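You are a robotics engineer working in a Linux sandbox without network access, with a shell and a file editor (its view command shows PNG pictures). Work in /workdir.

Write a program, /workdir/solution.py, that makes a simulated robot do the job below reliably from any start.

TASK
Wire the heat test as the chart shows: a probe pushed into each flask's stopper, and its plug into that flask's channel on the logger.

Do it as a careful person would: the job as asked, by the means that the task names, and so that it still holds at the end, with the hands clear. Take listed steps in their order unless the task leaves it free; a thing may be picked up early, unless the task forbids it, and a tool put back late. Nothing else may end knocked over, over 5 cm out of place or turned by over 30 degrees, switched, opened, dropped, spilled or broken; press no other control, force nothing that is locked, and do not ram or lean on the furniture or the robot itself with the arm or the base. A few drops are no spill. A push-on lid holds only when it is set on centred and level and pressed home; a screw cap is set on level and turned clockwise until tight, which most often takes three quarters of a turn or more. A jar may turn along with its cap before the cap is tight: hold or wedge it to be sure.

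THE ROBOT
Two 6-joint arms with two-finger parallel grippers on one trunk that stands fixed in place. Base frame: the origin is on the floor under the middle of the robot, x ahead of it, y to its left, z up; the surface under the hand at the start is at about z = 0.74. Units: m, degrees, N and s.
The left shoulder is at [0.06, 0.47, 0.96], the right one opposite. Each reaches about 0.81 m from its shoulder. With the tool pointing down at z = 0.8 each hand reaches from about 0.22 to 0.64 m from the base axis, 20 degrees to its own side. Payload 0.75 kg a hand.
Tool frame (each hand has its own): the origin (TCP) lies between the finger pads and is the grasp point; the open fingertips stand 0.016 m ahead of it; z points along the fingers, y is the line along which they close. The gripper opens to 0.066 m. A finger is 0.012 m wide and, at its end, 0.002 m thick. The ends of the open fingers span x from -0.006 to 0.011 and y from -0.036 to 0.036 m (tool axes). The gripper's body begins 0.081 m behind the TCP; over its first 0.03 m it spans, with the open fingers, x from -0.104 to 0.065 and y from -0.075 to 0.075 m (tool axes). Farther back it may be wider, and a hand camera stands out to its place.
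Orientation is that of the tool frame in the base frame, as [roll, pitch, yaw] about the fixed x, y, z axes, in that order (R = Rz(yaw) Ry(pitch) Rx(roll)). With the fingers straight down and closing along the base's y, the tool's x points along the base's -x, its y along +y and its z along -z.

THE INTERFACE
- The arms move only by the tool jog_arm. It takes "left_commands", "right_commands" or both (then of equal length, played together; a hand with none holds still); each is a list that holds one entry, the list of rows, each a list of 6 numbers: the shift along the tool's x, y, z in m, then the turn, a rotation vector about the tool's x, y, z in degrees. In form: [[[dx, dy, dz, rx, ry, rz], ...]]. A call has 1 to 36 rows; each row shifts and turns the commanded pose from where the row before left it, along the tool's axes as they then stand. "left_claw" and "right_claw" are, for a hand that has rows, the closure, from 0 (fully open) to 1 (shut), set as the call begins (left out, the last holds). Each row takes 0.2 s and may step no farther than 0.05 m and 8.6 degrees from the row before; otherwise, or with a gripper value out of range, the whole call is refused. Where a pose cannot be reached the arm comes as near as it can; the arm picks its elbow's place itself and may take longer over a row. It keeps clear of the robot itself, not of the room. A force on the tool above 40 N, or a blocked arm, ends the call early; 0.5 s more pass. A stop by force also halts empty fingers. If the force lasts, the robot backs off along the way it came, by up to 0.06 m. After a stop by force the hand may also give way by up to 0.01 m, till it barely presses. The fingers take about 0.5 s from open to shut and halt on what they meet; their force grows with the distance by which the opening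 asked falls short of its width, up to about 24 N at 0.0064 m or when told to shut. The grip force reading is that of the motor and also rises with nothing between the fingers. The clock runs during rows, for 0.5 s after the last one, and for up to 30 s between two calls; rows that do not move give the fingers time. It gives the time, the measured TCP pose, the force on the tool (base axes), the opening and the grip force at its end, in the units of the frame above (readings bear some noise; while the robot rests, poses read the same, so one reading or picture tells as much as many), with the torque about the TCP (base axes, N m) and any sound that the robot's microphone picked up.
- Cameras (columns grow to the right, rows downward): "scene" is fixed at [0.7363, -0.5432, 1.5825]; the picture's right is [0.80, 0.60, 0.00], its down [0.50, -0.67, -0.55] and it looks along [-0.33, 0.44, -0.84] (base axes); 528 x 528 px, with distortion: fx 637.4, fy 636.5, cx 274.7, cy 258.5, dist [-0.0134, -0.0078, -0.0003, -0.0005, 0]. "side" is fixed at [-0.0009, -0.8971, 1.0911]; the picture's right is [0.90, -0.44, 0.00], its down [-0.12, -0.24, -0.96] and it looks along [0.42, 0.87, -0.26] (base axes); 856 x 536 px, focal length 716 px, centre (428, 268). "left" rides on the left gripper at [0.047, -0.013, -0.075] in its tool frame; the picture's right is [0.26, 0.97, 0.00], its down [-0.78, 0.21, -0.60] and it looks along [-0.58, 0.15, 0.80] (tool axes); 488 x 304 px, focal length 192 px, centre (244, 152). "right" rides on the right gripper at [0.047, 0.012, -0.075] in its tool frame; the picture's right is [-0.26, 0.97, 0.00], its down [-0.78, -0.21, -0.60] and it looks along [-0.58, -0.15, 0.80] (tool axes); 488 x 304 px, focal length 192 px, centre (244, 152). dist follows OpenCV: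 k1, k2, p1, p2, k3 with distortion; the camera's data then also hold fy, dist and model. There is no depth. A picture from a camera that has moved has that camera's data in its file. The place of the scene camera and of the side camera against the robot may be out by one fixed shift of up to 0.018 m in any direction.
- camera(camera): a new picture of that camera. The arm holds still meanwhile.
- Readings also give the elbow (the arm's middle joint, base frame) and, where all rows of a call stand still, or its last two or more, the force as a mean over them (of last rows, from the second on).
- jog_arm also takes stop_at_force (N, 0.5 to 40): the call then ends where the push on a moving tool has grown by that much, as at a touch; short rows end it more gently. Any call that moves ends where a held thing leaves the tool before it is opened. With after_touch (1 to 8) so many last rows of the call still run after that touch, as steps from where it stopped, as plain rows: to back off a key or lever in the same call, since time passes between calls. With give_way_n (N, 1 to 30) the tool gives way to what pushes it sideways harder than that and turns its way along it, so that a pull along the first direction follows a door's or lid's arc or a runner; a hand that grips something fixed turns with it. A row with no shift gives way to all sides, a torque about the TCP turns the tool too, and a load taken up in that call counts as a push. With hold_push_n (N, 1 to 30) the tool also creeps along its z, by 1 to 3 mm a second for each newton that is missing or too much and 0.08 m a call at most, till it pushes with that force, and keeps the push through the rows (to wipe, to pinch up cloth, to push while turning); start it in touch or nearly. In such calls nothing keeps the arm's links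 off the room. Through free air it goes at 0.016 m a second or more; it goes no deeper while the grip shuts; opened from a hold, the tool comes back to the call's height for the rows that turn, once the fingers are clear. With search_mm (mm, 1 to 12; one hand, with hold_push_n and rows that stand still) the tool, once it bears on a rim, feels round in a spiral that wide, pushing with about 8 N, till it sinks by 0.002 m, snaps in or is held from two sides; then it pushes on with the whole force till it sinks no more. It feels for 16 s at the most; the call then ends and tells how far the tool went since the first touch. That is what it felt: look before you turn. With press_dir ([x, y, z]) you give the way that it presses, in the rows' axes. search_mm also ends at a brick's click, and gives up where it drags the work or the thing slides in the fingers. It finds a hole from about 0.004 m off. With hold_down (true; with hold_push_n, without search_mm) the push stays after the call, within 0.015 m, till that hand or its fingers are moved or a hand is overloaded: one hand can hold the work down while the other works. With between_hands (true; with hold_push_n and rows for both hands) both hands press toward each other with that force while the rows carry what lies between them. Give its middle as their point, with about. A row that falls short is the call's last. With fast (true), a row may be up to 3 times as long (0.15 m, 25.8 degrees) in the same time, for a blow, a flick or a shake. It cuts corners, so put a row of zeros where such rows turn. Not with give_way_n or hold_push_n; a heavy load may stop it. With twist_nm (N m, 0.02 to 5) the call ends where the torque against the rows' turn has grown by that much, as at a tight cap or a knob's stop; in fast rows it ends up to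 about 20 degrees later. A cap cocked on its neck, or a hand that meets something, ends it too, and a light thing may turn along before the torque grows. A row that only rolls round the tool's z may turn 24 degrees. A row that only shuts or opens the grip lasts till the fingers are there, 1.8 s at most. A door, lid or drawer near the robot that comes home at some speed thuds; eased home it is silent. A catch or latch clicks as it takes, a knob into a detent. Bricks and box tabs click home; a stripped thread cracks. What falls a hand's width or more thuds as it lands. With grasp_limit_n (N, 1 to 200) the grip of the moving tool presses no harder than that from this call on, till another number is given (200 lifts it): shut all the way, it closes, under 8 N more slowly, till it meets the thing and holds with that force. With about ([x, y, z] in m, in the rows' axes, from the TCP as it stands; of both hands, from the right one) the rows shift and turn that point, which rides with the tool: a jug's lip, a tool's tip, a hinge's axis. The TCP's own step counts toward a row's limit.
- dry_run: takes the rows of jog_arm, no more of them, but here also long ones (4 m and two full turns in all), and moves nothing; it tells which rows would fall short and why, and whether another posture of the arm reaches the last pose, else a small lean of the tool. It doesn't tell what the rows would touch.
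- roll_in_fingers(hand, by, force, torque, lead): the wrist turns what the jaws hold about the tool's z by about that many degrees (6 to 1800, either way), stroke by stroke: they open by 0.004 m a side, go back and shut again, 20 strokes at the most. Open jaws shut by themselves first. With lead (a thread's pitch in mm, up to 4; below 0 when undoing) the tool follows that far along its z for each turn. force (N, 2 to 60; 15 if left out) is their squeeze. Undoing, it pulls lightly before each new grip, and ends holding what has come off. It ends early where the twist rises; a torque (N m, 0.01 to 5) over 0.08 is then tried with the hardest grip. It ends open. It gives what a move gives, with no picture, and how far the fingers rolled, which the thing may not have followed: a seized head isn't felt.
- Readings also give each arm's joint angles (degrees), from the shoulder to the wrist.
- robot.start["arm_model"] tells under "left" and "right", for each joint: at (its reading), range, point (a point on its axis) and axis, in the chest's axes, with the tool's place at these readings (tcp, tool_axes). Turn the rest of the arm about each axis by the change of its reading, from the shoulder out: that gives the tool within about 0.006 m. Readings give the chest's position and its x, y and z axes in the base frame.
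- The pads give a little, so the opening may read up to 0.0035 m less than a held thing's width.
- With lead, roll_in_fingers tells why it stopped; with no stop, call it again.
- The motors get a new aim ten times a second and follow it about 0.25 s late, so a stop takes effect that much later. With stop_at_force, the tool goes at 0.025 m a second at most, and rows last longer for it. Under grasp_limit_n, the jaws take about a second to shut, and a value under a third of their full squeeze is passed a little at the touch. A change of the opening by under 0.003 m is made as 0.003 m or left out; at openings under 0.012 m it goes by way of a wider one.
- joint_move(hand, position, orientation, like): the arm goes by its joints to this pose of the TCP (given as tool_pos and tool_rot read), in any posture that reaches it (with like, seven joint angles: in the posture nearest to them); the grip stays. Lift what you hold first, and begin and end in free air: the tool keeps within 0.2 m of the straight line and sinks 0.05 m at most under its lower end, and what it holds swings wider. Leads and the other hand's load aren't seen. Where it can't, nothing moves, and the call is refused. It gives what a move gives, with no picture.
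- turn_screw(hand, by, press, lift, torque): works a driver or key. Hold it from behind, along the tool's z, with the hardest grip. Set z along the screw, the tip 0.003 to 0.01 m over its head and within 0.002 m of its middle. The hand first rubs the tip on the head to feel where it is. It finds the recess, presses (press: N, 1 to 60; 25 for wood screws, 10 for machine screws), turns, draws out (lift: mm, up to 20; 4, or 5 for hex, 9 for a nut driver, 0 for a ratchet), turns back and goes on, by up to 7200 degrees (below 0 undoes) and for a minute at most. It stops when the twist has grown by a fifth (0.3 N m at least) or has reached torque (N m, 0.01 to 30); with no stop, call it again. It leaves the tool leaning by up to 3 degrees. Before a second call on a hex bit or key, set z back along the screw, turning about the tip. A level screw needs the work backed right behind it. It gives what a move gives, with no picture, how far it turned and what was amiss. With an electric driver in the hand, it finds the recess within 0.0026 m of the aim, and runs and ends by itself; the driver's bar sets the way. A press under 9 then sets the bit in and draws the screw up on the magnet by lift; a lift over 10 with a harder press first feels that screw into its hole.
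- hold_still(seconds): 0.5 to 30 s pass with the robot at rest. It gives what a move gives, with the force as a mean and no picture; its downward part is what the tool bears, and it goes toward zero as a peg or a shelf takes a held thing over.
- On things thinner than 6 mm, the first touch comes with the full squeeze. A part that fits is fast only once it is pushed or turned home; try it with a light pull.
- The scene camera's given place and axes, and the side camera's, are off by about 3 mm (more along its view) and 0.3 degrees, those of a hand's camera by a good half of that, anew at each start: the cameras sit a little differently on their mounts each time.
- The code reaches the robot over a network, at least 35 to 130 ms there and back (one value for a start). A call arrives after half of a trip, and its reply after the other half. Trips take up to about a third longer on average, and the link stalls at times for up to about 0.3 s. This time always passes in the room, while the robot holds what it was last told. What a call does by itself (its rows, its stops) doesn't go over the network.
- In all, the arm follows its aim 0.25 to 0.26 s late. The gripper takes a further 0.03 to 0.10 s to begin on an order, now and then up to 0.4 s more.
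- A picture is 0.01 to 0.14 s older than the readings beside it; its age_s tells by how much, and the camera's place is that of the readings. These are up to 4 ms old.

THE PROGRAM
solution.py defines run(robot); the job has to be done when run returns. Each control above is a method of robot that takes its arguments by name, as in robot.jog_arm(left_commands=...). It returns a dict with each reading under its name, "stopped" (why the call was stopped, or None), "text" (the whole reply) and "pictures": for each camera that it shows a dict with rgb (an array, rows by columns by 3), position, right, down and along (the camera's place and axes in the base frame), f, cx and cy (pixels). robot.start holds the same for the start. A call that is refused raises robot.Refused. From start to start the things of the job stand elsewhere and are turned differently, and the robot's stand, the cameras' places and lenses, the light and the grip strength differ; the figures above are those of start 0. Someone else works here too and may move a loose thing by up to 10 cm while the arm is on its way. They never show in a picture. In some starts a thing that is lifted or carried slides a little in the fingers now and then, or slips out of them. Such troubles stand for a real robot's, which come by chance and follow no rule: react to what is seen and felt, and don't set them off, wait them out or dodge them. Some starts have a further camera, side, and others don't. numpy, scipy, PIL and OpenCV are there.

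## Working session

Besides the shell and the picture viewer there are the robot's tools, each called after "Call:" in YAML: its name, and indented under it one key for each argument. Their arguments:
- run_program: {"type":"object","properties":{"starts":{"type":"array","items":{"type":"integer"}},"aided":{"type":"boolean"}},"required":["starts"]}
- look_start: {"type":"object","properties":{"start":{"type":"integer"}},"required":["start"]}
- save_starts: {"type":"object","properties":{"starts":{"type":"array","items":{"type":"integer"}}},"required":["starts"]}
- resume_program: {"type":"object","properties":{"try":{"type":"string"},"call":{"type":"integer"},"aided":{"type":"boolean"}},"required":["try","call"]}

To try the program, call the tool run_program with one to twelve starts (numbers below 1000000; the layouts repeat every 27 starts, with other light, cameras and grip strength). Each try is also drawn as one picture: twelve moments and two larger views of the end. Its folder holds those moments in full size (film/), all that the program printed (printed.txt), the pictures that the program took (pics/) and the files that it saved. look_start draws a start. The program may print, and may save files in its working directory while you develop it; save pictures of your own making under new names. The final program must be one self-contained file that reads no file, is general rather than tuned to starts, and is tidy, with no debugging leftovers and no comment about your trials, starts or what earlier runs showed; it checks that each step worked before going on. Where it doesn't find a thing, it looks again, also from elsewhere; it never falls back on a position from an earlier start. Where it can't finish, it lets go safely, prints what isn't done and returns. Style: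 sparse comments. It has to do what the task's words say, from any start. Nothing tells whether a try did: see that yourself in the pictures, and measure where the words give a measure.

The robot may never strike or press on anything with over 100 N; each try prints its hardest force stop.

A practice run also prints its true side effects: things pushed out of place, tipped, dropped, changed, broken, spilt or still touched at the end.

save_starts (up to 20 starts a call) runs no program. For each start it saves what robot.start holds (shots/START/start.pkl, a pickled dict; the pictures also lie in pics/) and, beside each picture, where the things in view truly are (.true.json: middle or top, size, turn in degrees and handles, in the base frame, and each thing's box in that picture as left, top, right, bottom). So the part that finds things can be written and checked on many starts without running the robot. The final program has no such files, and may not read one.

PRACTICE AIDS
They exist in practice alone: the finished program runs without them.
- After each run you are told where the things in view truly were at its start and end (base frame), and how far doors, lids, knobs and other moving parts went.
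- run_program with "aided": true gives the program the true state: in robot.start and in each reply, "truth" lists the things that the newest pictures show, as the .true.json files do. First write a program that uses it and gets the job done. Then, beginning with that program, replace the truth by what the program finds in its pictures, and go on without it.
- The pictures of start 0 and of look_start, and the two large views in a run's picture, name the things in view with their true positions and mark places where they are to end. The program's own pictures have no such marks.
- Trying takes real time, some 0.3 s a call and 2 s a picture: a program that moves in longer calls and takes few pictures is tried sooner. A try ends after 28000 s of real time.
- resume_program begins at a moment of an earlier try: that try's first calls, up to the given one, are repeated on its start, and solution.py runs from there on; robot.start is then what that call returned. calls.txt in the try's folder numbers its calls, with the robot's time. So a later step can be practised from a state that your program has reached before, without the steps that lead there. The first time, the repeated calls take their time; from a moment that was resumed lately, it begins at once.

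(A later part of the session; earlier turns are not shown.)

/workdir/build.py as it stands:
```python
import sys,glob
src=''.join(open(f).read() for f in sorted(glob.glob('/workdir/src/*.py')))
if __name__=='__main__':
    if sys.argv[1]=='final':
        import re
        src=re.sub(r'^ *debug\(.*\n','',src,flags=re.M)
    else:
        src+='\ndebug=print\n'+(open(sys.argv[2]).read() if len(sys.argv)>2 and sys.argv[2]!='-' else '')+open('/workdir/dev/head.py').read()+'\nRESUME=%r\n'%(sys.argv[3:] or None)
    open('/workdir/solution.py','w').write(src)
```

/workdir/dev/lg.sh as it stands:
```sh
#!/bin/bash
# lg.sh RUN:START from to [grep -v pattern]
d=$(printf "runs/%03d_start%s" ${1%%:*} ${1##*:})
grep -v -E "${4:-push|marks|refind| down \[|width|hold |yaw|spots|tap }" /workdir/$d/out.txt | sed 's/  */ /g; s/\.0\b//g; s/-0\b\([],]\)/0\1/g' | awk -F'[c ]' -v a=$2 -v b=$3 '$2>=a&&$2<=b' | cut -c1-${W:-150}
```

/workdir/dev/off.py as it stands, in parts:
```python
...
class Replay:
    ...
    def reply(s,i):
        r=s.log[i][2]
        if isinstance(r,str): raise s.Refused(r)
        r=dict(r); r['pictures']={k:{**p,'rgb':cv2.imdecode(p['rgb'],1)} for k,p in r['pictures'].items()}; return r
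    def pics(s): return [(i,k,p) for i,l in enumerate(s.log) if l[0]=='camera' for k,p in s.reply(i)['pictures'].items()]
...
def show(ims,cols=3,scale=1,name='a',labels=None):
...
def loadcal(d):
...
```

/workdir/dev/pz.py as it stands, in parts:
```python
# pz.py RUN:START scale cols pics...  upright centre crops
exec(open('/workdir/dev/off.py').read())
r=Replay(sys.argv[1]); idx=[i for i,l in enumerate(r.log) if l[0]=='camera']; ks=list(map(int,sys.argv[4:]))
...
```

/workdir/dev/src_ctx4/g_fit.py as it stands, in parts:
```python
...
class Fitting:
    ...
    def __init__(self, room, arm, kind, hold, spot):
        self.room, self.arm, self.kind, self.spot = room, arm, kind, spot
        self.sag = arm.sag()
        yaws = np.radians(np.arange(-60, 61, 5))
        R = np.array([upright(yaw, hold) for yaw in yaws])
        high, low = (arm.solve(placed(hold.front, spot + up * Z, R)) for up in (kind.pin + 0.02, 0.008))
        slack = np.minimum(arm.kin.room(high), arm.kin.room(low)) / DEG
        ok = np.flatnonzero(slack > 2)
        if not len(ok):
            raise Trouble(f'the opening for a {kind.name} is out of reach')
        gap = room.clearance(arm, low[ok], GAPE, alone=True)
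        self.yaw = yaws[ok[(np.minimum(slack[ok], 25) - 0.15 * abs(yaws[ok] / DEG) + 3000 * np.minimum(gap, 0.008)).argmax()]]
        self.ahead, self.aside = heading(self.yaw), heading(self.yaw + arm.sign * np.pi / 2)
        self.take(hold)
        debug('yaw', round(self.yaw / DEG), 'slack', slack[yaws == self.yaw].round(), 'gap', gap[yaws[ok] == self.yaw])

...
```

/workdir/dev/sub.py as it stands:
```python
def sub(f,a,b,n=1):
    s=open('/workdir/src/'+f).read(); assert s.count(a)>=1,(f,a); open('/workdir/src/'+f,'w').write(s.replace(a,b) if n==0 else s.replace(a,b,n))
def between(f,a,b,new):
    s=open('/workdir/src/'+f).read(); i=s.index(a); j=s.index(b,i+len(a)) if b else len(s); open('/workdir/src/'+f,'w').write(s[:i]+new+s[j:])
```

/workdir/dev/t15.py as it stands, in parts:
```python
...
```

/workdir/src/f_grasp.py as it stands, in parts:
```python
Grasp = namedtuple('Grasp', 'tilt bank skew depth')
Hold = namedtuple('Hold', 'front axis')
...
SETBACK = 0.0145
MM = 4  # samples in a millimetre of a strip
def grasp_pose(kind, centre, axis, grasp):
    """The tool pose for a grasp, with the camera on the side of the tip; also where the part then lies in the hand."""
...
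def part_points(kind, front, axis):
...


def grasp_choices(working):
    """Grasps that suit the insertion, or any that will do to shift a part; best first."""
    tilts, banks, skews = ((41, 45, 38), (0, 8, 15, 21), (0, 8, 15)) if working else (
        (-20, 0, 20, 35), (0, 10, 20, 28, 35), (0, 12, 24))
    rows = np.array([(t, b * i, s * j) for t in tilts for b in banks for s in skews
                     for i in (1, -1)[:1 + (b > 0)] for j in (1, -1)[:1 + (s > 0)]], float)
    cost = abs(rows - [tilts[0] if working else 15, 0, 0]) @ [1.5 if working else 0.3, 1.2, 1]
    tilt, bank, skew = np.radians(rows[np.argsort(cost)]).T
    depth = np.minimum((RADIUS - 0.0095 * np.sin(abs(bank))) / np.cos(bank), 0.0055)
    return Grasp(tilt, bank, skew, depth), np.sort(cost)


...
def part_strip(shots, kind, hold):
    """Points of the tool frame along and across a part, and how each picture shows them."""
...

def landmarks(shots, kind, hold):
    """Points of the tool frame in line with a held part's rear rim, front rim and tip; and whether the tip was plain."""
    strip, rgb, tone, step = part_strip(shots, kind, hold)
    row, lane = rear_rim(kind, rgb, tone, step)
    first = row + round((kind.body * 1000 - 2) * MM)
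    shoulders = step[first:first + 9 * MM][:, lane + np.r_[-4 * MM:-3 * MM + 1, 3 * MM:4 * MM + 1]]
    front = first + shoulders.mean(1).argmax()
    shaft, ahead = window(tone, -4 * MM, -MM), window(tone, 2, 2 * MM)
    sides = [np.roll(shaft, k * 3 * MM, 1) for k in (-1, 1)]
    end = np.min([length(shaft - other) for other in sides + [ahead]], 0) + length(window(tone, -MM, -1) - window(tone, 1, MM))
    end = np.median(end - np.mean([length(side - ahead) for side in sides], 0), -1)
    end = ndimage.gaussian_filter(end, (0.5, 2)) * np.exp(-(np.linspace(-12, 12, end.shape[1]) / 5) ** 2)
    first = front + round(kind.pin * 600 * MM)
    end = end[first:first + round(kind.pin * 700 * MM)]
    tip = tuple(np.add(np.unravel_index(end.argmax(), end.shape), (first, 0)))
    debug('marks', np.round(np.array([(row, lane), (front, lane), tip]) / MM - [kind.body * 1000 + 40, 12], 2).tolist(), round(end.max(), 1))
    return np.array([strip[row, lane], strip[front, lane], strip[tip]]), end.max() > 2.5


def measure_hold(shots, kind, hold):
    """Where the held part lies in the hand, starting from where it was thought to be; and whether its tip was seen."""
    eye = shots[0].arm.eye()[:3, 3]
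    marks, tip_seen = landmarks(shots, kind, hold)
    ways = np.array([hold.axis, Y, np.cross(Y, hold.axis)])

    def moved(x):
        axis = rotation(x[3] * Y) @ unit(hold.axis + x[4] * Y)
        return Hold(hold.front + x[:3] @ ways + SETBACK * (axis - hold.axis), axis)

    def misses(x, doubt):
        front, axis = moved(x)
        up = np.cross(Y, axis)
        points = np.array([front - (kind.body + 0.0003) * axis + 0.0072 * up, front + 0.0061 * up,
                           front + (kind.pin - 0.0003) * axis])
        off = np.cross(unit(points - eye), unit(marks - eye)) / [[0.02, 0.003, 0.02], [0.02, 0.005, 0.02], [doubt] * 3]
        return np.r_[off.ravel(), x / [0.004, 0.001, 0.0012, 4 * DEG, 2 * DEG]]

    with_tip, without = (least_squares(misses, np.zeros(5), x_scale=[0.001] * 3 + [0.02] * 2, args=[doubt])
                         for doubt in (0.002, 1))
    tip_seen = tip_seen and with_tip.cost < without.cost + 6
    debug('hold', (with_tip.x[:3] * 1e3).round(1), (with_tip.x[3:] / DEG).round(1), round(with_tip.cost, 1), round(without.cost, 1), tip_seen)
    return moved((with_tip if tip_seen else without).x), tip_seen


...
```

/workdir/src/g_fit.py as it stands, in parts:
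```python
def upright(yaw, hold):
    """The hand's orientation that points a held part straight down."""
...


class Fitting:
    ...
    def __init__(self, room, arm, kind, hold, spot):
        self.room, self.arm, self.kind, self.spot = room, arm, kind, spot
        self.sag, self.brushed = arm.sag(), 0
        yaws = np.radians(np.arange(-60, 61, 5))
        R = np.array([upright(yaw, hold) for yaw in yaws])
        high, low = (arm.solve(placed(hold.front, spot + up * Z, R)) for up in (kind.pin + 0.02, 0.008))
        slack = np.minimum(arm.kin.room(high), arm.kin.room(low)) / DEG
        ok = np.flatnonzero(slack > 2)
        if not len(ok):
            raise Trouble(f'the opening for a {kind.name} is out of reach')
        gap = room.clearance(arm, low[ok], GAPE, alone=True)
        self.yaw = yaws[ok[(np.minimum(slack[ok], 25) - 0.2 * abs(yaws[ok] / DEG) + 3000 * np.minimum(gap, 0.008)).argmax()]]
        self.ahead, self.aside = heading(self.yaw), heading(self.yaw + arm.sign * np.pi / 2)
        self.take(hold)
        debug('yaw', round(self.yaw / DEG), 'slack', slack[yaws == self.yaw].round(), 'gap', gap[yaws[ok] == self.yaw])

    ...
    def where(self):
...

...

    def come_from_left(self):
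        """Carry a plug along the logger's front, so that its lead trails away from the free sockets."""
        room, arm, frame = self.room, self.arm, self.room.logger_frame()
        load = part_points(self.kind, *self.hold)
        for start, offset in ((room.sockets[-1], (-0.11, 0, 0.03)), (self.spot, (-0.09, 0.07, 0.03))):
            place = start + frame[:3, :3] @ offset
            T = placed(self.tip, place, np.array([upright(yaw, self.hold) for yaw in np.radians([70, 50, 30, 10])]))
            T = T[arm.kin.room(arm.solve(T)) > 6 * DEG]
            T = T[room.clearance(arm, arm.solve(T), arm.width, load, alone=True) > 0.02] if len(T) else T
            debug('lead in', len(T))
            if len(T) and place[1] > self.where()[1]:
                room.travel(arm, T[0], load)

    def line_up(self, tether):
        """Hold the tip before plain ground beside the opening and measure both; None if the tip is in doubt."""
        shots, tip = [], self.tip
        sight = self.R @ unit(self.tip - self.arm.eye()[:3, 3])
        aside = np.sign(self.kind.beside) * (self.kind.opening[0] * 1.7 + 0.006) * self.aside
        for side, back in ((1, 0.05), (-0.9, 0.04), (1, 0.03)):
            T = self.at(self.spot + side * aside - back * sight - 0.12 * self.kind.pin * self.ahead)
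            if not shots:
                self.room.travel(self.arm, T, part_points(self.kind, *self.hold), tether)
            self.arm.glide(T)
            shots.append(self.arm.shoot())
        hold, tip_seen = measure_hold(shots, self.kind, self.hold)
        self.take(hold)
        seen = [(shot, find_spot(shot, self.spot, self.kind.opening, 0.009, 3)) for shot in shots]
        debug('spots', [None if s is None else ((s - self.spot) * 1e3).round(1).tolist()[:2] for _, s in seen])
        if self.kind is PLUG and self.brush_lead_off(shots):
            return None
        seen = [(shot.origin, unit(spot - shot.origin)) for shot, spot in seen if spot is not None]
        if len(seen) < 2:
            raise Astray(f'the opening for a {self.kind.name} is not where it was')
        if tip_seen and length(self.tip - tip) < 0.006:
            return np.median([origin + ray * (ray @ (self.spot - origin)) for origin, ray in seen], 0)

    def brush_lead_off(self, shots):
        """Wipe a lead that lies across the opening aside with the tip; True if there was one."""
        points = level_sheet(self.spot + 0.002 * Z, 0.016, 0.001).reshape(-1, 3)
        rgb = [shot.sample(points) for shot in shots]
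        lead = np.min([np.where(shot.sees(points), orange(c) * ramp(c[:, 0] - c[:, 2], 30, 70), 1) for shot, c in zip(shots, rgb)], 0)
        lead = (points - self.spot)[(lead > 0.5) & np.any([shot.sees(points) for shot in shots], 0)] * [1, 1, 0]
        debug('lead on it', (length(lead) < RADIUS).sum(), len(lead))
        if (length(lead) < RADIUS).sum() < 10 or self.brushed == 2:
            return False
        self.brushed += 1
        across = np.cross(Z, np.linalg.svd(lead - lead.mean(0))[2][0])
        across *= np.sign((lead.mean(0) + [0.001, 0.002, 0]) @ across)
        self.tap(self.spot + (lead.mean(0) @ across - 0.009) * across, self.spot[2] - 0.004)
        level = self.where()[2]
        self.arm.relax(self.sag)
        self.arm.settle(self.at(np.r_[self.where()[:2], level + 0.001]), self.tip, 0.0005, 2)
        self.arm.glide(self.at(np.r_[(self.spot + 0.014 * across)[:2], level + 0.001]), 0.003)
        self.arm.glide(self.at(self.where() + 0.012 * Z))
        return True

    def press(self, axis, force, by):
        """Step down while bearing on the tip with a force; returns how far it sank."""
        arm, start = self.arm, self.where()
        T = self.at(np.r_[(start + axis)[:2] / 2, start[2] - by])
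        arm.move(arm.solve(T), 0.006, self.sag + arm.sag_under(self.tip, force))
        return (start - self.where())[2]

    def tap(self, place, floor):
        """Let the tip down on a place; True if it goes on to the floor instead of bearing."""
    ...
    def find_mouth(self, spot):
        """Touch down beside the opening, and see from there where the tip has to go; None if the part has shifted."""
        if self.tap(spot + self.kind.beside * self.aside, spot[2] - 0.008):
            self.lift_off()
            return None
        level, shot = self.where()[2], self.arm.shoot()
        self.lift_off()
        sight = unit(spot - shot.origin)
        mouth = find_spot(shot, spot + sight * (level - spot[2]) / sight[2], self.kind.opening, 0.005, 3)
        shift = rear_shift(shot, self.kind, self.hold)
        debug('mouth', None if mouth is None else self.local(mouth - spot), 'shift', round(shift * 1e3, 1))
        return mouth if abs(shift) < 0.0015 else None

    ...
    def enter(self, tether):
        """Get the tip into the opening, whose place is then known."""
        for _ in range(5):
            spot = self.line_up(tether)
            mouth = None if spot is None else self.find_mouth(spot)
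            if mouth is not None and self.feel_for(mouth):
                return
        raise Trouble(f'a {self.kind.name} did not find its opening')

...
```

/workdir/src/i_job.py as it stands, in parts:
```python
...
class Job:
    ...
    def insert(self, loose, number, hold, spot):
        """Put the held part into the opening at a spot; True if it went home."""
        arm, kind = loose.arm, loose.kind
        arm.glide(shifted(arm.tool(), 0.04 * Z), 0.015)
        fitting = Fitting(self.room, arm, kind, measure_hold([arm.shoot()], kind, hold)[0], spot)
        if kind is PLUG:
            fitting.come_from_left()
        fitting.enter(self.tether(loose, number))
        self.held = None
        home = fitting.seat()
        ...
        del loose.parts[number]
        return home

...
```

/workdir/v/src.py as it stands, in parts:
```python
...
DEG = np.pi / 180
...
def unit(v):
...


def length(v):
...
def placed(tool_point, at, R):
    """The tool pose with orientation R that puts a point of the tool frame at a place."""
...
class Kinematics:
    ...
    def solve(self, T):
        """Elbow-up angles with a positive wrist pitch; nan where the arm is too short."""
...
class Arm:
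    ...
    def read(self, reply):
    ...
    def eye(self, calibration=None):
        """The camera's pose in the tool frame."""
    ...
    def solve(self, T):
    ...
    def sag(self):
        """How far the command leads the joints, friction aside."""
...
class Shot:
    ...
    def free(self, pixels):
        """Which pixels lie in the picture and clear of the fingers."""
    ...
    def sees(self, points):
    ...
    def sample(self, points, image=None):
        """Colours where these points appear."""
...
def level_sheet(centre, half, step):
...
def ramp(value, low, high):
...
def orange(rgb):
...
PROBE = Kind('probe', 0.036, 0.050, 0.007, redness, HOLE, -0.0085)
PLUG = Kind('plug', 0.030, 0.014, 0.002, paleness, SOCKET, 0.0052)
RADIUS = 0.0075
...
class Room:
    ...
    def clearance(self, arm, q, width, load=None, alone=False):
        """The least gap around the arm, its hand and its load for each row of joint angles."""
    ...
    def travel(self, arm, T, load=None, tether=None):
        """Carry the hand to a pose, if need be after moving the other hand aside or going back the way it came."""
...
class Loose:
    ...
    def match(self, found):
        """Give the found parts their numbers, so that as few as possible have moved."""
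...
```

View /workdir/v/a.png

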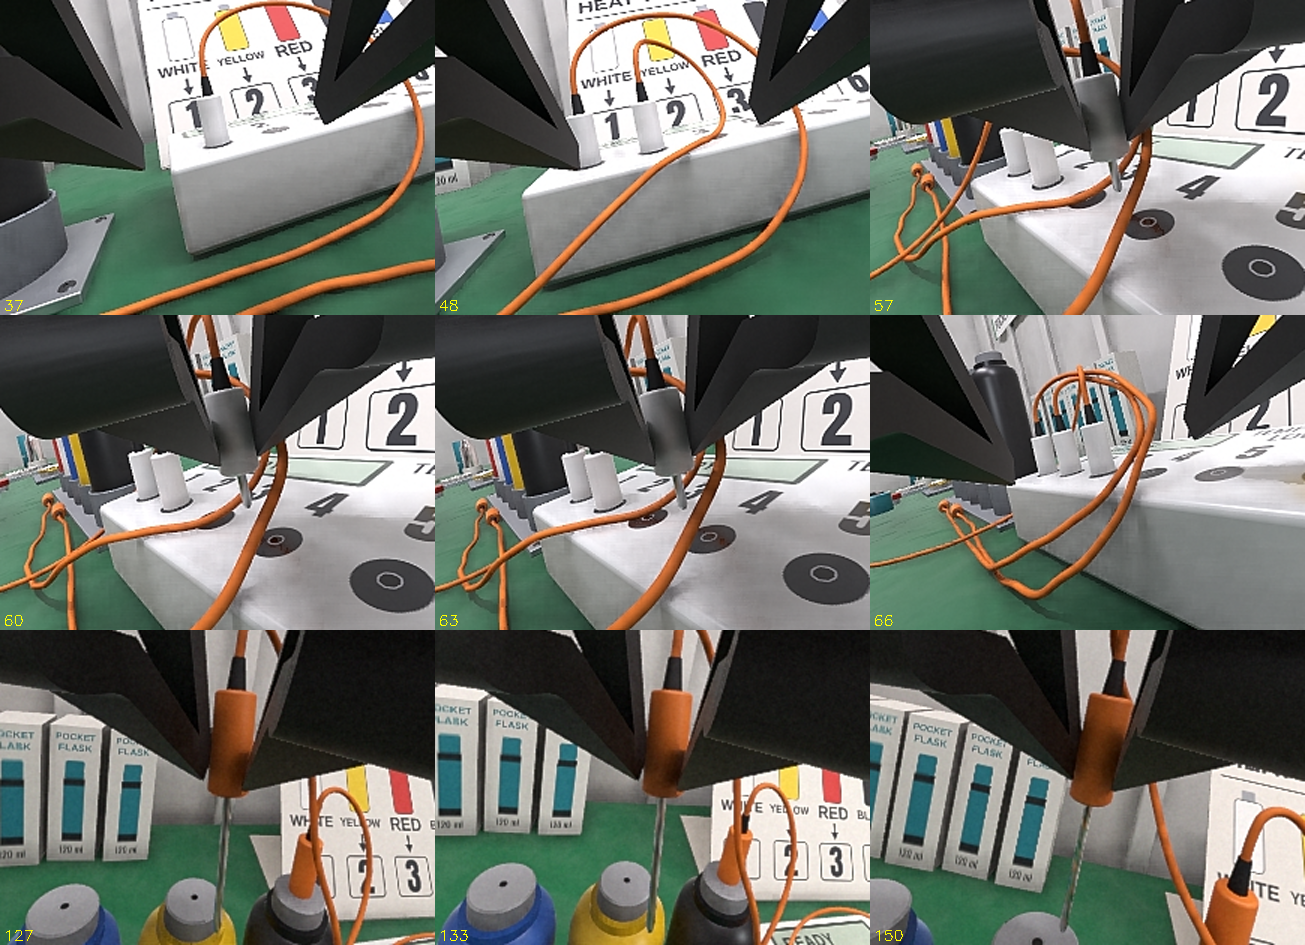

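```bash
cd /workdir && W=150 dev/lg.sh 21:20 609 671 'push|spots'; python3 - <<'E'
exec(open('/workdir/dev/off.py').read())
r=Replay('21:20'); idx=[i for i,l in enumerate(r.log) if l[0]=='camera']; ks=[126,127,128,129,130,131,132,135,138,141,147,148,149,150]
show([list(r.reply(idx[k-1])['pictures'].values())[0]['rgb'][0:170,205:305][::-1,::-1] for k in ks],7,2.2,labels=ks)
E
```

```text
[c609 p123] scan probe 1 looks; {0: [1, 1], 2: [-1, -1], 3: [0, 0], 4: [-1, 0]} 4
[c609 p123] plans 53 50
[c609 p123] == grasp probe 3 [0.541 0.1861] [0.17 0.99] [ 41. 21. -15.]
[c612 p124] refind [0.4 0.6 0. ] 0.7 1.6
[c614 p125] refind [0.2 0.1 0. ] 0.9 2
[c618 p125] down [1. 0.5 1. ]
[c619 p125] width 0.0132
[c622 p126] marks [[-36.25, 3.75], [0, 3.75], [42.25, -3]] 2.6
[c622 p126] hold [-1. 0.5 -1.2] [-5.6 -2.3] 5.2 4.2 True
[c622 p126] yaw -25 slack [24.] gap [0.0122]
[c630 p129] marks [[-35.75, 1], [2.5, 1], [50, 5]] 1.9
[c630 p129] hold [-0.1 0.7 -0.3] [0.6 3.7] 2.6 0.1 False
[c637 p132] marks [[-35.5, 1], [3, 1], [46.75, 4]] 2.8
[c637 p132] hold [-0.4 0.6 0.1] [-2.4 3.5] 2.3 0 True
[c647 p132] tap [-0.7 0.9 -9.9] [ 7.4 -6.1 1.4]
[c656 p135] marks [[-35, 1.75], [4.5, 1.75], [44.5, 4.5]] 1.9
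[c656 p135] hold [-0.8 0.9 1.2] [-4.5 3.8] 6.6 0.3 False
[c663 p138] marks [[-35.5, 1.5], [3.5, 1.5], [47, 5.5]] 2.9
[c663 p138] hold [-0.6 1. 0.6] [-2.1 4.3] 4.1 0.1 True
[c670 p141] marks [[-35.25, 2.25], [-0.75, 2.25], [64, -1.75]] 0.5
[c670 p141] hold [ 1.8 0.1 -4. ] [13.7 -2.9] 35.7 4.7 False
[c670 p141] Trying again with the probe for socket 2: a probe did not find its opening.
[c670 p141] lay down probe 3 [0.48 0.22] [0.26 0.97]
```

View /workdir/v/a.png

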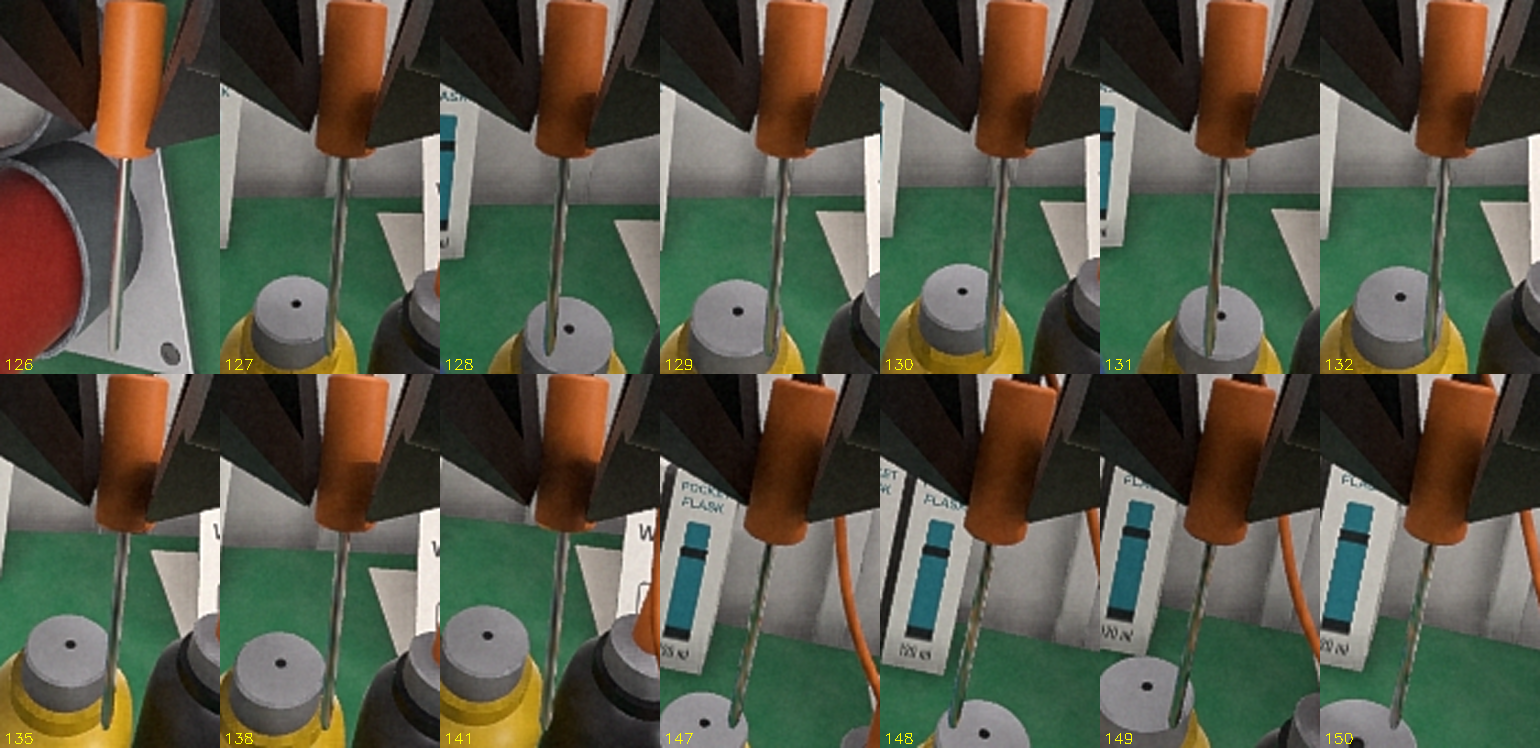

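```bash
cd /workdir && python3 - <<'E'
exec(open('/workdir/dev/sub.py').read())
sub('f_grasp.py',"def landmarks(",'''def along_pin(shots, kind, hold):
    """The hold, shifted and swung sideways to where the pictures show the pin."""
    strip, _, tone, _ = part_strip(shots, kind, hold)
    ridge = np.minimum(*(length(tone - np.roll(tone, k * 3 * MM, 1)) for k in (-1, 1)))
    ridge = ndimage.uniform_filter1d(np.minimum(ridge, 3).mean(-1), 2 * MM, 1)
    offset, slope, ahead = np.meshgrid(np.linspace(-2, 2, 17), np.linspace(-0.2, 0.2, 41), np.linspace(0.25, 0.85, 40) * kind.pin * 1000)
    lanes = 12 + offset + slope * (ahead + SETBACK * 1000)
    score = ndimage.map_coordinates(ridge, [(kind.body * 1000 + 40 + ahead) * MM, lanes * MM], order=1).mean(-1)
    best = (score - 0.1 * offset[..., 0] ** 2 - 10 * slope[..., 0] ** 2).argmax()
    offset, slope = offset[..., 0].flat[best] / 1000, slope[..., 0].flat[best]
    debug('pin', round(offset * 1e3, 1), round(slope / DEG, 1), round(score.flat[best], 2))
    return Hold(hold.front + (offset + slope * SETBACK) * Y, unit(hold.axis + slope * Y))


def landmarks(''')
sub('f_grasp.py',"""    eye = shots[0].arm.eye()[:3, 3]
    marks""","""    eye, hold = shots[0].arm.eye()[:3, 3], along_pin(shots, kind, hold)
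    marks""")
sub('f_grasp.py',"np.exp(-(np.linspace(-12, 12, end.shape[1]) / 5) ** 2)","np.exp(-(np.linspace(-12, 12, end.shape[1]) / 3) ** 2)")
sub('f_grasp.py',"(0, 8, 15, 21), (0, 8, 15))","(0, 8, 15, 21), (0, 6))")
E
cat > dev/t19.py <<'E'
exec(open('/workdir/dev/off.py').read())
import re
ims=[];lab=[]
for d in sys.argv[2:]:
    r,arms,shots=loadcal(d); lines=open(r.dir+'/out.txt').read().split('\n'); tilt=41; first=True
    for l in lines:
        m=re.match(r'\[c\d+ p(\d+)\] == grasp (\w+).*\[ *(\d+)\. ',l)
        if m: kind=PROBE if m[2]=='probe' else PLUG; hold=grasp_pose(kind,Z,X,Grasp(int(m[3])*DEG,0,0,0.0055))[1]; first=True
        m=re.match(r'\[c\d+ p(\d+)\] hold',l)
        if m and kind.name==sys.argv[1]:
            k=int(m[1]); ss=shots[k-1:k] if first else shots[k-3:k]; out=[]
            debug=lambda *a: out.append(a)
            hold,ok=measure_hold(ss,kind,hold); tip=hold.front+kind.pin*hold.axis
            print(d,k,'1st' if first else '   ',out[0][1:],out[1][1][2],out[1][2],out[2][3:],(tip*1e3).round(1),ok); first=False
E
python3 dev/t19.py probe 21:20 20:20 20:0 | sed 's/np.float[0-9]*//g; s/np\.//g'
```

```text
21:20 117 1st ((0.2), (0.0), (2.9)) [52.5, 0.0] 3.6 ((0.2), (0.2), True_) [50.3  0.1 54.2] True
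21:20 120     ((0.0), (0.0), (2.88)) [50.0, 0.0] 8.1 ((0.3), (0.2), True_) [50.5 -0.  53.7] True
21:20 126 1st ((0.0), (-8.6), (2.28)) [47.5, -0.75] 4.1 ((8.7), (5.8), True_) [ 46.2 -10.   54.3] True
21:20 129     ((-0.2), (1.7), (2.21)) [52.0, 1.0] 2.0 ((2.8), (1.2), False_) [43.1 -8.7 57.8] False
21:20 132     ((0.2), (1.1), (2.42)) [56.75, 0.25] 0.4 ((2.9), (0.2), False_) [41.8 -7.3 59.4] False
21:20 135     ((0.0), (1.1), (2.44)) [58.75, 0.0] 6.3 ((3.1), (0.0), True_) [48.  -7.4 53.6] True
21:20 138     ((0.0), (0.0), (2.45)) [50.0, 0.0] 3.0 ((0.5), (0.4), True_) [48.2 -7.4 53.2] True
21:20 141     ((0.0), (0.0), (2.49)) [50.0, -0.5] 2.3 ((0.2), (0.2), False_) [47.6 -7.5 54.1] False
21:20 146 1st ((0.0), (0.6), (2.97)) [52.75, -0.25] 7.3 ((0.2), (0.1), True_) [50.5  0.2 53.7] True
21:20 149     ((0.0), (0.0), (2.04)) [49.0, 0.0] 5.8 ((0.5), (0.4), True_) [50.   0.3 54.3] True
21:20 153     ((0.5), (-1.1), (2.0)) [49.75, 0.5] 8.9 ((0.5), (0.4), True_) [50.  -0.  54.4] True
21:20 159 1st ((0.2), (-0.6), (2.84)) [52.25, -0.25] 8.0 ((0.3), (0.1), True_) [50.1 -0.9 53.4] True
21:20 162     ((0.0), (0.0), (2.65)) [50.0, 0.0] 7.6 ((0.4), (0.3), True_) [50.3 -0.9 53.4] True
21:20 171 1st ((0.0), (0.0), (2.97)) [53.75, -0.25] 7.9 ((0.4), (0.3), True_) [51.2 -0.6 53. ] True
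21:20 174     ((0.0), (1.1), (2.61)) [50.25, -0.5] 8.5 ((0.2), (0.1), True_) [51.6  0.  52.3] True
21:20 180 1st ((0.5), (-1.1), (2.95)) [50.25, 0.0] 10.1 ((0.3), (0.2), True_) [48.6 -1.  52.3] True
21:20 183     ((0.0), (0.6), (2.57)) [50.0, 0.0] 9.1 ((0.3), (0.2), True_) [48.9 -0.5 51.8] True
20:20 97 1st ((0.2), (0.0), (2.9)) [52.0, -0.25] 9.2 ((0.3), (0.1), True_) [50.  -0.2 53.9] True
20:20 100     ((-0.2), (0.6), (2.91)) [50.0, -0.25] 8.2 ((0.2), (0.1), True_) [50.1 -0.1 53.2] True
20:20 122 1st ((0.2), (0.6), (2.49)) [50.5, -0.25] 2.6 ((0.1), (0.1), True_) [48.9  0.5 53.4] True
20:20 125     ((-0.2), (0.0), (2.52)) [49.75, 0.5] 4.1 ((0.4), (0.3), True_) [48.9  0.7 53.2] True
20:20 280 1st ((0.2), (-0.6), (2.84)) [50.25, -0.25] 8.5 ((0.4), (0.2), True_) [48.7 -0.7 53.8] True
20:20 283     ((0.0), (0.6), (2.53)) [50.0, 0.25] 8.4 ((0.2), (0.1), True_) [48.9  0.1 53.5] True
20:0 83 1st ((0.2), (0.0), (3.0)) [50.5, 0.0] 9.9 ((0.4), (0.4), True_) [48.9  0.1 53.1] True
20:0 86     ((0.2), (0.0), (2.91)) [49.75, -0.25] 7.0 ((0.4), (0.4), True_) [48.9  0.1 52.9] True
20:0 92 1st ((0.2), (0.0), (3.0)) [53.0, -0.25] 9.7 ((0.4), (0.3), True_) [50.7 -0.4 52.7] True
20:0 95     ((0.5), (0.0), (2.04)) [49.5, 0.0] 8.3 ((0.6), (0.6), True_) [50.5  0.1 52.7] True
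20:0 101 1st ((-0.5), (-4.0), (2.05)) [40.25, 0.25] 2.4 ((6.1), (1.8), False_) [47.4 -5.8 55.1] False
20:0 104     ((0.0), (5.7), (2.35)) [51.0, -0.25] 6.3 ((1.0), (0.4), True_) [48.4  0.3 54.3] True
20:0 110 1st ((0.0), (-2.9), (1.78)) [52.75, 1.5] 4.7 ((0.9), (0.5), True_) [50.5 -2.  54.5] True
20:0 113     ((0.2), (0.6), (2.62)) [50.0, 0.0] 6.3 ((0.3), (0.3), True_) [50.7 -1.2 54.5] True
20:0 119 1st ((0.0), (0.0), (3.0)) [52.25, -0.25] 8.8 ((0.3), (0.2), True_) [50.2 -0.4 54.1] True
20:0 122     ((-0.2), (0.6), (2.48)) [50.0, 0.25] 6.9 ((0.2), (0.1), True_) [50.4  0.1 53.5] True
```

```bash
cd /workdir && python3 - <<'E'
exec(open('/workdir/dev/sub.py').read())
sub('f_grasp.py',"end.max() > 2.5","end.max() > 3.3")
between('g_fit.py',"    def come_from_left(","    def line_up(",'''    def swing_over(self, other_end):
        """Carry the part high, with its lead drawn out, so that the slack falls on the side of the other end."""
        room, arm, start = self.room, self.arm, self.where()
        load = part_points(self.kind, *self.hold)
        for share, yaws in ((0.5, (60, 40, 20, 0)), (1, (30, 15, 0, -15))):
            place = start + share * (self.spot - 0.03 * X - start)
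            place[2] = room.table + np.sqrt(np.clip(0.45 ** 2 - length((place - other_end)[:2]) ** 2, 0.1 ** 2, 0.3 ** 2))
            T = placed(self.tip, place, np.array([upright(yaw, self.hold) for yaw in np.radians(yaws)]))
            T = T[arm.kin.room(arm.solve(T)) > 6 * DEG]
            T = T[room.clearance(arm, arm.solve(T), arm.width, load, alone=True) > 0.025] if len(T) else T
            debug('swing', len(T), place.round(2))
            if len(T):
                room.travel(arm, T[0], load)

''')
between('g_fit.py',"    def brush_lead_off(","    def press(","")
sub('g_fit.py',"""        if self.kind is PLUG and self.brush_lead_off(shots):
            return None
""","""        debug('lead on it', lead_on(self, shots))
""")
sub('g_fit.py',"self.sag, self.brushed = arm.sag(), 0","self.sag = arm.sag()")
sub('g_fit.py',"def line_up(self, tether):","def line_up(self, tether, short):")
sub('g_fit.py',"- back * sight - 0.12 * self.kind.pin * self.ahead)","- back * sight - short * self.kind.pin * self.ahead)")
sub('g_fit.py',"""        for _ in range(5):
            spot = self.line_up(tether)""","""        for short in (0.12, 0.12, 0.02, 0.22, 0.12):
            spot = self.line_up(tether, short)""")
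sub('g_fit.py',"self.tap(spot + self.kind.beside * self.aside, spot[2] - 0.008)","self.tap(spot + self.kind.beside * self.aside - 0.06 * self.kind.pin * self.ahead, spot[2] - 0.008)")
sub('i_job.py',"fitting.come_from_left()","fitting.swing_over(self.probes.parts[self.partner[number]].centre)")
E
cat >> dev/head.py <<'E'
def lead_on(self, shots):
    points = level_sheet(self.spot + 0.002 * Z, 0.016, 0.001).reshape(-1, 3)
    rgb = [shot.sample(points) for shot in shots]
    lead = np.min([np.where(shot.sees(points), orange(c) * ramp(c[:, 0] - c[:, 2], 30, 70), 1) for shot, c in zip(shots, rgb)], 0)
    lead = (points - self.spot)[(lead > 0.5) & np.any([shot.sees(points) for shot in shots], 0)] * [1, 1, 0]
    return int((length(lead) < RADIUS).sum()), len(lead)
E
cat > dev/e8.py <<'E'
Job.probe_in=lambda s,a,b: True
E
python3 build.py dev dev/e8.py
```

```text
(no output)
```

Call:
run_program:
  starts: [20,3,10,7]
  aided: true

```text
start 20: the program ran to its end; ended at 556 s after 442 calls; force stops 0; side effects: none; picture: runs/022_start20/film.png
truly, at the start (base frame, m): probe lead middle [0.311, -0.024, 0.743]; temperature probe middle [0.304, 0.32, 0.747], turned 1.0 degrees; logger plug middle [0.312, -0.347, 0.747], turned -179.0 degrees; probe lead middle [0.364, -0.131, 0.743]; temperature probe middle [0.36, 0.201, 0.747], turned 0.0 degrees; logger plug middle [0.364, -0.442, 0.747], turned -180.0 degrees; probe lead middle [0.395, -0.019, 0.743]; temperature probe middle [0.375, 0.324, 0.747], turned 3.0 degrees; logger plug middle [0.41, -0.342, 0.747], turned -177.0 degrees; probe lead middle [0.516, -0.186, 0.743]; temperature probe middle [0.532, 0.146, 0.747], turned -3.0 degrees; logger plug middle [0.497, -0.496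, 0.747], turned 177.0 degrees; probe lead middle [0.499, -0.076, 0.743]; temperature probe middle [0.506, 0.268, 0.747], turned -2.0 degrees; logger plug middle [0.486, -0.399, 0.747], turned 178.0 degrees; test flask middle [0.595, 0.052, 0.839], turned -90.0 degrees
truly, at the end (base frame, m): probe lead middle [0.471, -0.143, 0.774]; temperature probe middle [0.331, 0.151, 0.748], turned 13.0 degrees; logger plug middle [0.579, -0.336, 0.804], turned 138.0 degrees; probe lead middle [0.477, -0.098, 0.779]; temperature probe middle [0.359, 0.166, 0.748], turned 9.0 degrees; logger plug middle [0.579, -0.26, 0.804], turned -142.0 degrees; probe lead middle [0.492, -0.036, 0.773]; temperature probe middle [0.384, 0.251, 0.748], turned -168.0 degrees; logger plug middle [0.578, -0.222, 0.804], turned -142.0 degrees; probe lead middle [0.595, -0.135, 0.796]; temperature probe middle [0.536, 0.126, 0.748], turned -174.0 degrees; logger plug middle [0.578, -0.146, 0.804], turned 156.0 degrees; probe lead middle [0.587, -0.043, 0.774]; temperature probe middle [0.516, 0.245, 0.748], turned 177.0 degrees; logger plug middle [0.578, -0.184, 0.804], turned 158.0 degrees; flask cup middle [0.44, 0.485, 0.76], turned -90.0 degrees
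[c297 p62] Trying again with the plug for socket 4: a plug is not where it was.
[c442 p82] All leads are wired as the chart shows.

start 3: the program ran to its end; ended at 866 s after 749 calls; force stops 0; side effects: none; picture: runs/022_start3/film.png
truly, at the start (base frame, m): probe lead middle [0.263, 0.106, 0.743]; temperature probe middle [0.261, 0.45, 0.747], turned 0.0 degrees; logger plug middle [0.26, -0.217, 0.747], turned 180.0 degrees; probe lead middle [0.405, 0.017, 0.743]; temperature probe middle [0.468, 0.343, 0.747], turned -11.0 degrees; logger plug middle [0.345, -0.288, 0.747], turned 169.0 degrees; probe lead middle [0.342, 0.17, 0.743]; temperature probe middle [0.326, 0.514, 0.747], turned 2.0 degrees; logger plug middle [0.354, -0.152, 0.747], turned -178.0 degrees; probe lead middle [0.39, 0.131, 0.743]; temperature probe middle [0.377, 0.463, 0.747], turned 2.0 degrees; logger plug middle [0.399, -0.18, 0.747], turned -178.0 degrees; probe lead middle [0.44, 0.125, 0.743]; temperature probe middle [0.43, 0.468, 0.747], turned 1.0 degrees; logger plug middle [0.443, -0.198, 0.747], turned -179.0 degrees; test flask middle [0.545, 0.384, 0.839], turned -90.0 degrees
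truly, at the end (base frame, m): probe lead middle [0.413, 0.065, 0.778]; temperature probe middle [0.272, 0.358, 0.748], turned 13.0 degrees; logger plug middle [0.509, -0.121, 0.804], turned 158.0 degrees; probe lead middle [0.507, 0.045, 0.793]; temperature probe middle [0.483, 0.301, 0.748], turned 167.0 degrees; logger plug middle [0.504, -0.008, 0.805], turned 172.0 degrees; probe lead middle [0.422, 0.191, 0.776]; temperature probe middle [0.331, 0.462, 0.748], turned -177.0 degrees; logger plug middle [0.502, 0.03, 0.804], turned -179.0 degrees; probe lead middle [0.508, 0.183, 0.773]; temperature probe middle [0.387, 0.45, 0.748], turned -164.0 degrees; logger plug middle [0.5, 0.068, 0.804], turned -174.0 degrees; probe lead middle [0.474, 0.115, 0.781]; temperature probe middle [0.445, 0.424, 0.748], turned 180.0 degrees; logger plug middle [0.506, -0.046, 0.804], turned 179.0 degrees; test flask middle [0.545, 0.45, 0.839], turned -90.0 degrees
[c63 p29] Trying again with the plug for socket 1: a plug is not where it was.
[c141 p43] Trying again with the plug for socket 2: a plug is not where it was.
[c229 p57] Trying again with the plug for socket 3: a plug is not where it was.
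[c593 p85] lay down plug 1 [ 0.44 -0.2 ] [ 0.5  -0.87]
[c604 p87] Trying again with the plug for socket 4: a plug is not where it was.
[c688 p100] Trying again with the plug for socket 6: a plug is not where it was.
[c749 p109] All leads are wired as the chart shows.

start 10: the program ran to its end; ended at 563 s after 402 calls; force stops 0; side effects: none; picture: runs/022_start10/film.png
truly, at the start (base frame, m): probe lead middle [0.211, 0.024, 0.743]; temperature probe middle [0.209, 0.368, 0.747], turned 0.0 degrees; logger plug middle [0.209, -0.299, 0.747], turned 180.0 degrees; probe lead middle [0.256, 0.003, 0.743]; temperature probe middle [0.248, 0.335, 0.747], turned 1.0 degrees; logger plug middle [0.261, -0.308, 0.747], turned -179.0 degrees; probe lead middle [0.295, 0.122, 0.743]; temperature probe middle [0.306, 0.466, 0.747], turned -2.0 degrees; logger plug middle [0.283, -0.201, 0.747], turned 178.0 degrees; probe lead middle [0.338, 0.111, 0.743]; temperature probe middle [0.346, 0.443, 0.747], turned -2.0 degrees; logger plug middle [0.326, -0.2, 0.747], turned 178.0 degrees; probe lead middle [0.417, 0.009, 0.743]; temperature probe middle [0.388, 0.352, 0.747], turned 4.0 degrees; logger plug middle [0.437, -0.314, 0.747], turned -176.0 degrees; test flask middle [0.495, 0.268, 0.839], turned -90.0 degrees
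truly, at the end (base frame, m): probe lead middle [0.371, 0.036, 0.77]; temperature probe middle [0.216, 0.322, 0.748], turned -169.0 degrees; logger plug middle [0.485, -0.145, 0.804], turned -159.0 degrees; probe lead middle [0.416, 0.053, 0.792]; temperature probe middle [0.25, 0.294, 0.748], turned -166.0 degrees; logger plug middle [0.486, -0.069, 0.804], turned 163.0 degrees; probe lead middle [0.407, 0.099, 0.773]; temperature probe middle [0.323, 0.4, 0.748], turned -169.0 degrees; logger plug middle [0.487, -0.031, 0.804], turned 169.0 degrees; probe lead middle [0.462, 0.142, 0.785]; temperature probe middle [0.358, 0.415, 0.748], turned 179.0 degrees; logger plug middle [0.487, 0.007, 0.804], turned 172.0 degrees; probe lead middle [0.5, 0.082, 0.796]; temperature probe middle [0.416, 0.341, 0.748], turned 179.0 degrees; logger plug middle [0.488, 0.045, 0.804], turned -178.0 degrees; test flask middle [0.495, 0.4, 0.839], turned -90.0 degrees
[c337 p73] lay down plug 4 [ 0.24 -0.3 ] [-0.5  -0.87]
[c402 p82] All leads are wired as the chart shows.

start 7: the program ran to its end; ended at 88 s after 60 calls; force stops 0; side effects: none; picture: runs/022_start7/film.png
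truly, at the start (base frame, m): probe lead middle [0.224, 0.056, 0.743]; temperature probe middle [0.225, 0.4, 0.747], turned -1.0 degrees; logger plug middle [0.218, -0.267, 0.747], turned 179.0 degrees; probe lead middle [0.263, 0.138, 0.743]; temperature probe middle [0.263, 0.47, 0.747], turned 0.0 degrees; logger plug middle [0.261, -0.173, 0.747], turned 180.0 degrees; probe lead middle [0.319, 0.112, 0.743]; temperature probe middle [0.309, 0.455, 0.747], turned 0.0 degrees; logger plug middle [0.319, -0.209, 0.747], turned -7.0 degrees; probe lead middle [0.33, -0.023, 0.743]; temperature probe middle [0.356, 0.306, 0.747], turned -7.0 degrees; logger plug middle [0.285, -0.328, 0.747], turned 170.0 degrees; probe lead middle [0.361, 0.085, 0.743]; temperature probe middle [0.369, 0.429, 0.747], turned -2.0 degrees; logger plug middle [0.346, -0.238, 0.747], turned 178.0 degrees; temperature logger middle [0.504, -0.046, 0.765], turned -87.0 degrees
truly, at the end (base frame, m): probe lead middle [0.224, 0.056, 0.743]; temperature probe middle [0.225, 0.4, 0.747], turned -1.0 degrees; logger plug middle [0.218, -0.267, 0.747], turned 179.0 degrees; probe lead middle [0.263, 0.138, 0.743]; temperature probe middle [0.263, 0.47, 0.747], turned 0.0 degrees; logger plug middle [0.261, -0.173, 0.747], turned 180.0 degrees; probe lead middle [0.319, 0.112, 0.743]; temperature probe middle [0.309, 0.455, 0.747], turned 0.0 degrees; logger plug middle [0.319, -0.209, 0.747], turned -7.0 degrees; probe lead middle [0.33, -0.023, 0.743]; temperature probe middle [0.356, 0.306, 0.747], turned -7.0 degrees; logger plug middle [0.285, -0.328, 0.747], turned 170.0 degrees; probe lead middle [0.361, 0.085, 0.743]; temperature probe middle [0.369, 0.429, 0.747], turned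 -2.0 degrees; logger plug middle [0.346, -0.238, 0.747], turned 178.0 degrees; test flask middle [0.495, 0.202, 0.839], turned -90.0 degrees
[c56 p26] Looking again: 4 entries were seen on the chart, and 5 flasks.
[c60 p28] Traceback (most recent call last):
```

```bash
cd /workdir; tail -12 runs/022_start7/out.txt | cut -c1-200; for s in 20 3 10; do echo == $s; grep -E "lead on|seat|Trying" runs/022_start$s/out.txt | cut -c1-60 | tr '\n' ' '; echo; grep -c " aim" runs/022_start$s/out.txt; done; W=150 dev/lg.sh 22:3 236 600 'push|marks|tap |spots|refind| down \[|width|chamfer|plans|partner|yaw|pin |swing' | head -50; python3 dev/t15.py 22:3/29/0.443/-0.2 22:20/62/0.365/-0.443 | cut -c1-220
```

```text
    job.survey()
    ~~~~~~~~~~^^
  File "solution.py", line 1407, in survey
    shots += sweep(arm, offset)
             ~~~~~^^^^^^^^^^^^^
  File "solution.py", line 1377, in sweep
    arm.move(arm.solve(pose(np.add([x, y, z], offset) * [1, arm.sign, 1], R)), 0.035)
    ~~~~~~~~^^^^^^^^^^^^^^^^^^^^^^^^^^^^^^^^^^^^^^^^^^^^^^^^^^^^^^^^^^^^^^^^^^^^^^^^^
  File "solution.py", line 218, in move
    raise Trouble(f'a pose is out of reach of the {self.side} arm')
<run_path>.Trouble: a pose is out of reach of the left arm
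[c60 p28] 
== 20
[c84 p35] lead on it (0, 0) [c119 p37] seat True -0.3 [c148 p46] lead on it (0, 0) [c182 p48] seat True -0.3 [c210 p57] lead on it (0, 0) [c290 p59] seat True -0.5 [c297 p62] Trying again with the plug for socket 4: a plug i [c330 p71] lead on it (0, 0) [c383 p73] seat True -0.8 [c407 p80] lead on it (0, 0) [c440 p82] seat True -0.5 
11
== 3
[c63 p29] Trying again with the plug for socket 1: a plug is [c94 p38] lead on it (0, 0) [c134 p40] seat True 0.3 [c141 p43] Trying again with the plug for socket 2: a plug i [c170 p52] lead on it (0, 0) [c222 p54] seat True 0.3 [c229 p57] Trying again with the plug for socket 3: a plug i [c262 p67] lead on it (18, 89) [c387 p71] lead on it (18, 155) [c522 p75] lead on it (19, 129) [c542 p79] lead on it (27, 115) [c578 p81] seat True -0.8 [c604 p87] Trying again with the plug for socket 4: a plug i [c635 p96] lead on it (0, 0) [c683 p98] seat True 0.3 [c688 p100] Trying again with the plug for socket 6: a plug  [c715 p107] lead on it (0, 0) [c747 p109] seat True 0.0 
25
== 10
[c85 p35] lead on it (0, 0) [c120 p37] seat True 0.5 [c149 p46] lead on it (0, 0) [c182 p48] seat True 0.0 [c211 p57] lead on it (0, 1) [c260 p59] seat True 0.8 [c288 p68] lead on it (0, 0) [c324 p70] seat True 0.5 [c366 p80] lead on it (0, 0) [c400 p82] seat True 0.3 
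6
[c251 p63] scan probe 2 looks; {0: [0, 0], 1: [0, 0], 2: [0, 0], 3: [0, 0], 4: [-7, -32]} 5
[c253 p64] hold [ 0.6 0.4 -1.1] [-3.1 -1.6] 4.2 3.2 True
[c262 p67] hold [1.6 0.4 0. ] [ 4. -0.7] 1.5 0.7 True
[c262 p67] lead on it (18, 89)
[c274 p68] mouth [ 1. -0.4 -0.2] shift -0.5
[c284 p68] aim [-0.3 0.2 0. ] at [0.6 0.6 0.1]
[c295 p68] aim [-1. -0.3 0. ] at [ 0.2 -0.7 0.3]
[c307 p68] aim [-1.3 0.9 0. ] at [-1.8 -0.6 0.1]
[c318 p68] aim [-0.5 1.7 0. ] at [-0.4 0.4 0.1]
[c330 p68] aim [ 1.2 -0.5 0. ] at [ 1.6 -2. -0.1]
[c342 p68] aim [1.3 0.9 0. ] at [ 2.2 -0.2 -0.3]
[c354 p68] aim [-0.9 -1.5 0. ] at [ 0. -1.3 0. ]
[c366 p68] aim [0.3 1.9 0. ] at [ 0.7 0.6 -0.4]
[c378 p68] aim [-1.5 1.7 0. ] at [-1.7 1.6 -0.5]
[c387 p71] hold [-0.6 0.1 -0.7] [-4.7 -0.6] 1.3 1.2 True
[c387 p71] lead on it (18, 155)
[c399 p72] mouth [ 0.1 -0. -0.1] shift -1
[c408 p72] aim [-0.3 0.2 0. ] at [ 0.8 -1.1 0.1]
[c419 p72] aim [-0.7 0.6 0. ] at [-0.6 0.9 -0.1]
[c433 p72] aim [-1.4 -0.6 0. ] at [-0.6 -1.4 -0.2]
[c447 p72] aim [0.8 1. 0. ] at [ 0.8 0.8 -0.2]
[c461 p72] aim [-1.7 0.6 0. ] at [-1.8 0.1 -0.2]
[c474 p72] aim [-0.5 1.9 0. ] at [ 0.4 0. -0.5]
[c489 p72] aim [ 1. -1. 0.] at [ 2.2 -1.1 -0.6]
[c501 p72] aim [-1.1 2. 0. ] at [-0.1 1.1 -0.4]
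[c513 p72] aim [-0. -1.8 0. ] at [ 0.7 -3. -0.3]
[c522 p75] hold [-0.5 0. -0.4] [-3.2 -0.6] 0.6 0.6 True
[c522 p75] lead on it (19, 129)
[c535 p76] mouth [1.1 0.4 0.4] shift -1.5
[c542 p79] hold [ 0.2 0.1 -0.2] [-0.1 -0.3] 0.2 0.1 True
[c542 p79] lead on it (27, 115)
[c553 p80] mouth [-0.3 -0.4 0.5] shift -1.3
[c562 p80] aim [-0.3 0.2 0. ] at [-0.2 0.8 -2.9]
[c578 p81] seat True -0.8
[c580 p82] scan probe 1 looks; {0: [0, 0], 1: [0, 0], 2: [0, 0], 3: [0, 0], 4: [22, -10]} 5
[c582 p83] scan plug 1 looks; {1: [0, -1], 4: [0, -3]} 2
[c582 p83] == grasp plug 1 [ 0.4454 -0.201 ] [-0.01 -1. ] [0. 0. 0.]
[c593 p85] lay down plug 1 [ 0.44 -0.2 ] [ 0.5 -0.87]
22:3/29/0.443/-0.2
[]
22:20/62/0.365/-0.443
  line 527 [ 0.365 -0.443] 839 {'fit': 0.89, 'body': [218.93, 215.2, 220.0], 'ground': [70.71, 99.72, 84.6]} 
[]
```

```bash
cd /workdir && python3 - <<'E'
exec(open('/workdir/dev/off.py').read())
ims=[];lab=[]
for d,ks in (('22:3',[29,32,33,54,67,68]),('22:20',[62,58,59])):
    r,arms,shots=loadcal(d)
    for k in ks:
        s=shots[k-1]; im=s.rgb.copy(); px=np.dstack(np.meshgrid(np.arange(488),np.arange(304))).astype(float); fr=s.free(px).astype('uint8')
        im[(cv2.dilate(fr,np.ones((2,2)))-fr)>0]=(255,0,255); ims.append(im[0:210,110:400][::-1,::-1]); lab.append(f'{d}/{k}')
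show(ims,3,1.6,labels=lab)
E
```

```text
(no output)
```

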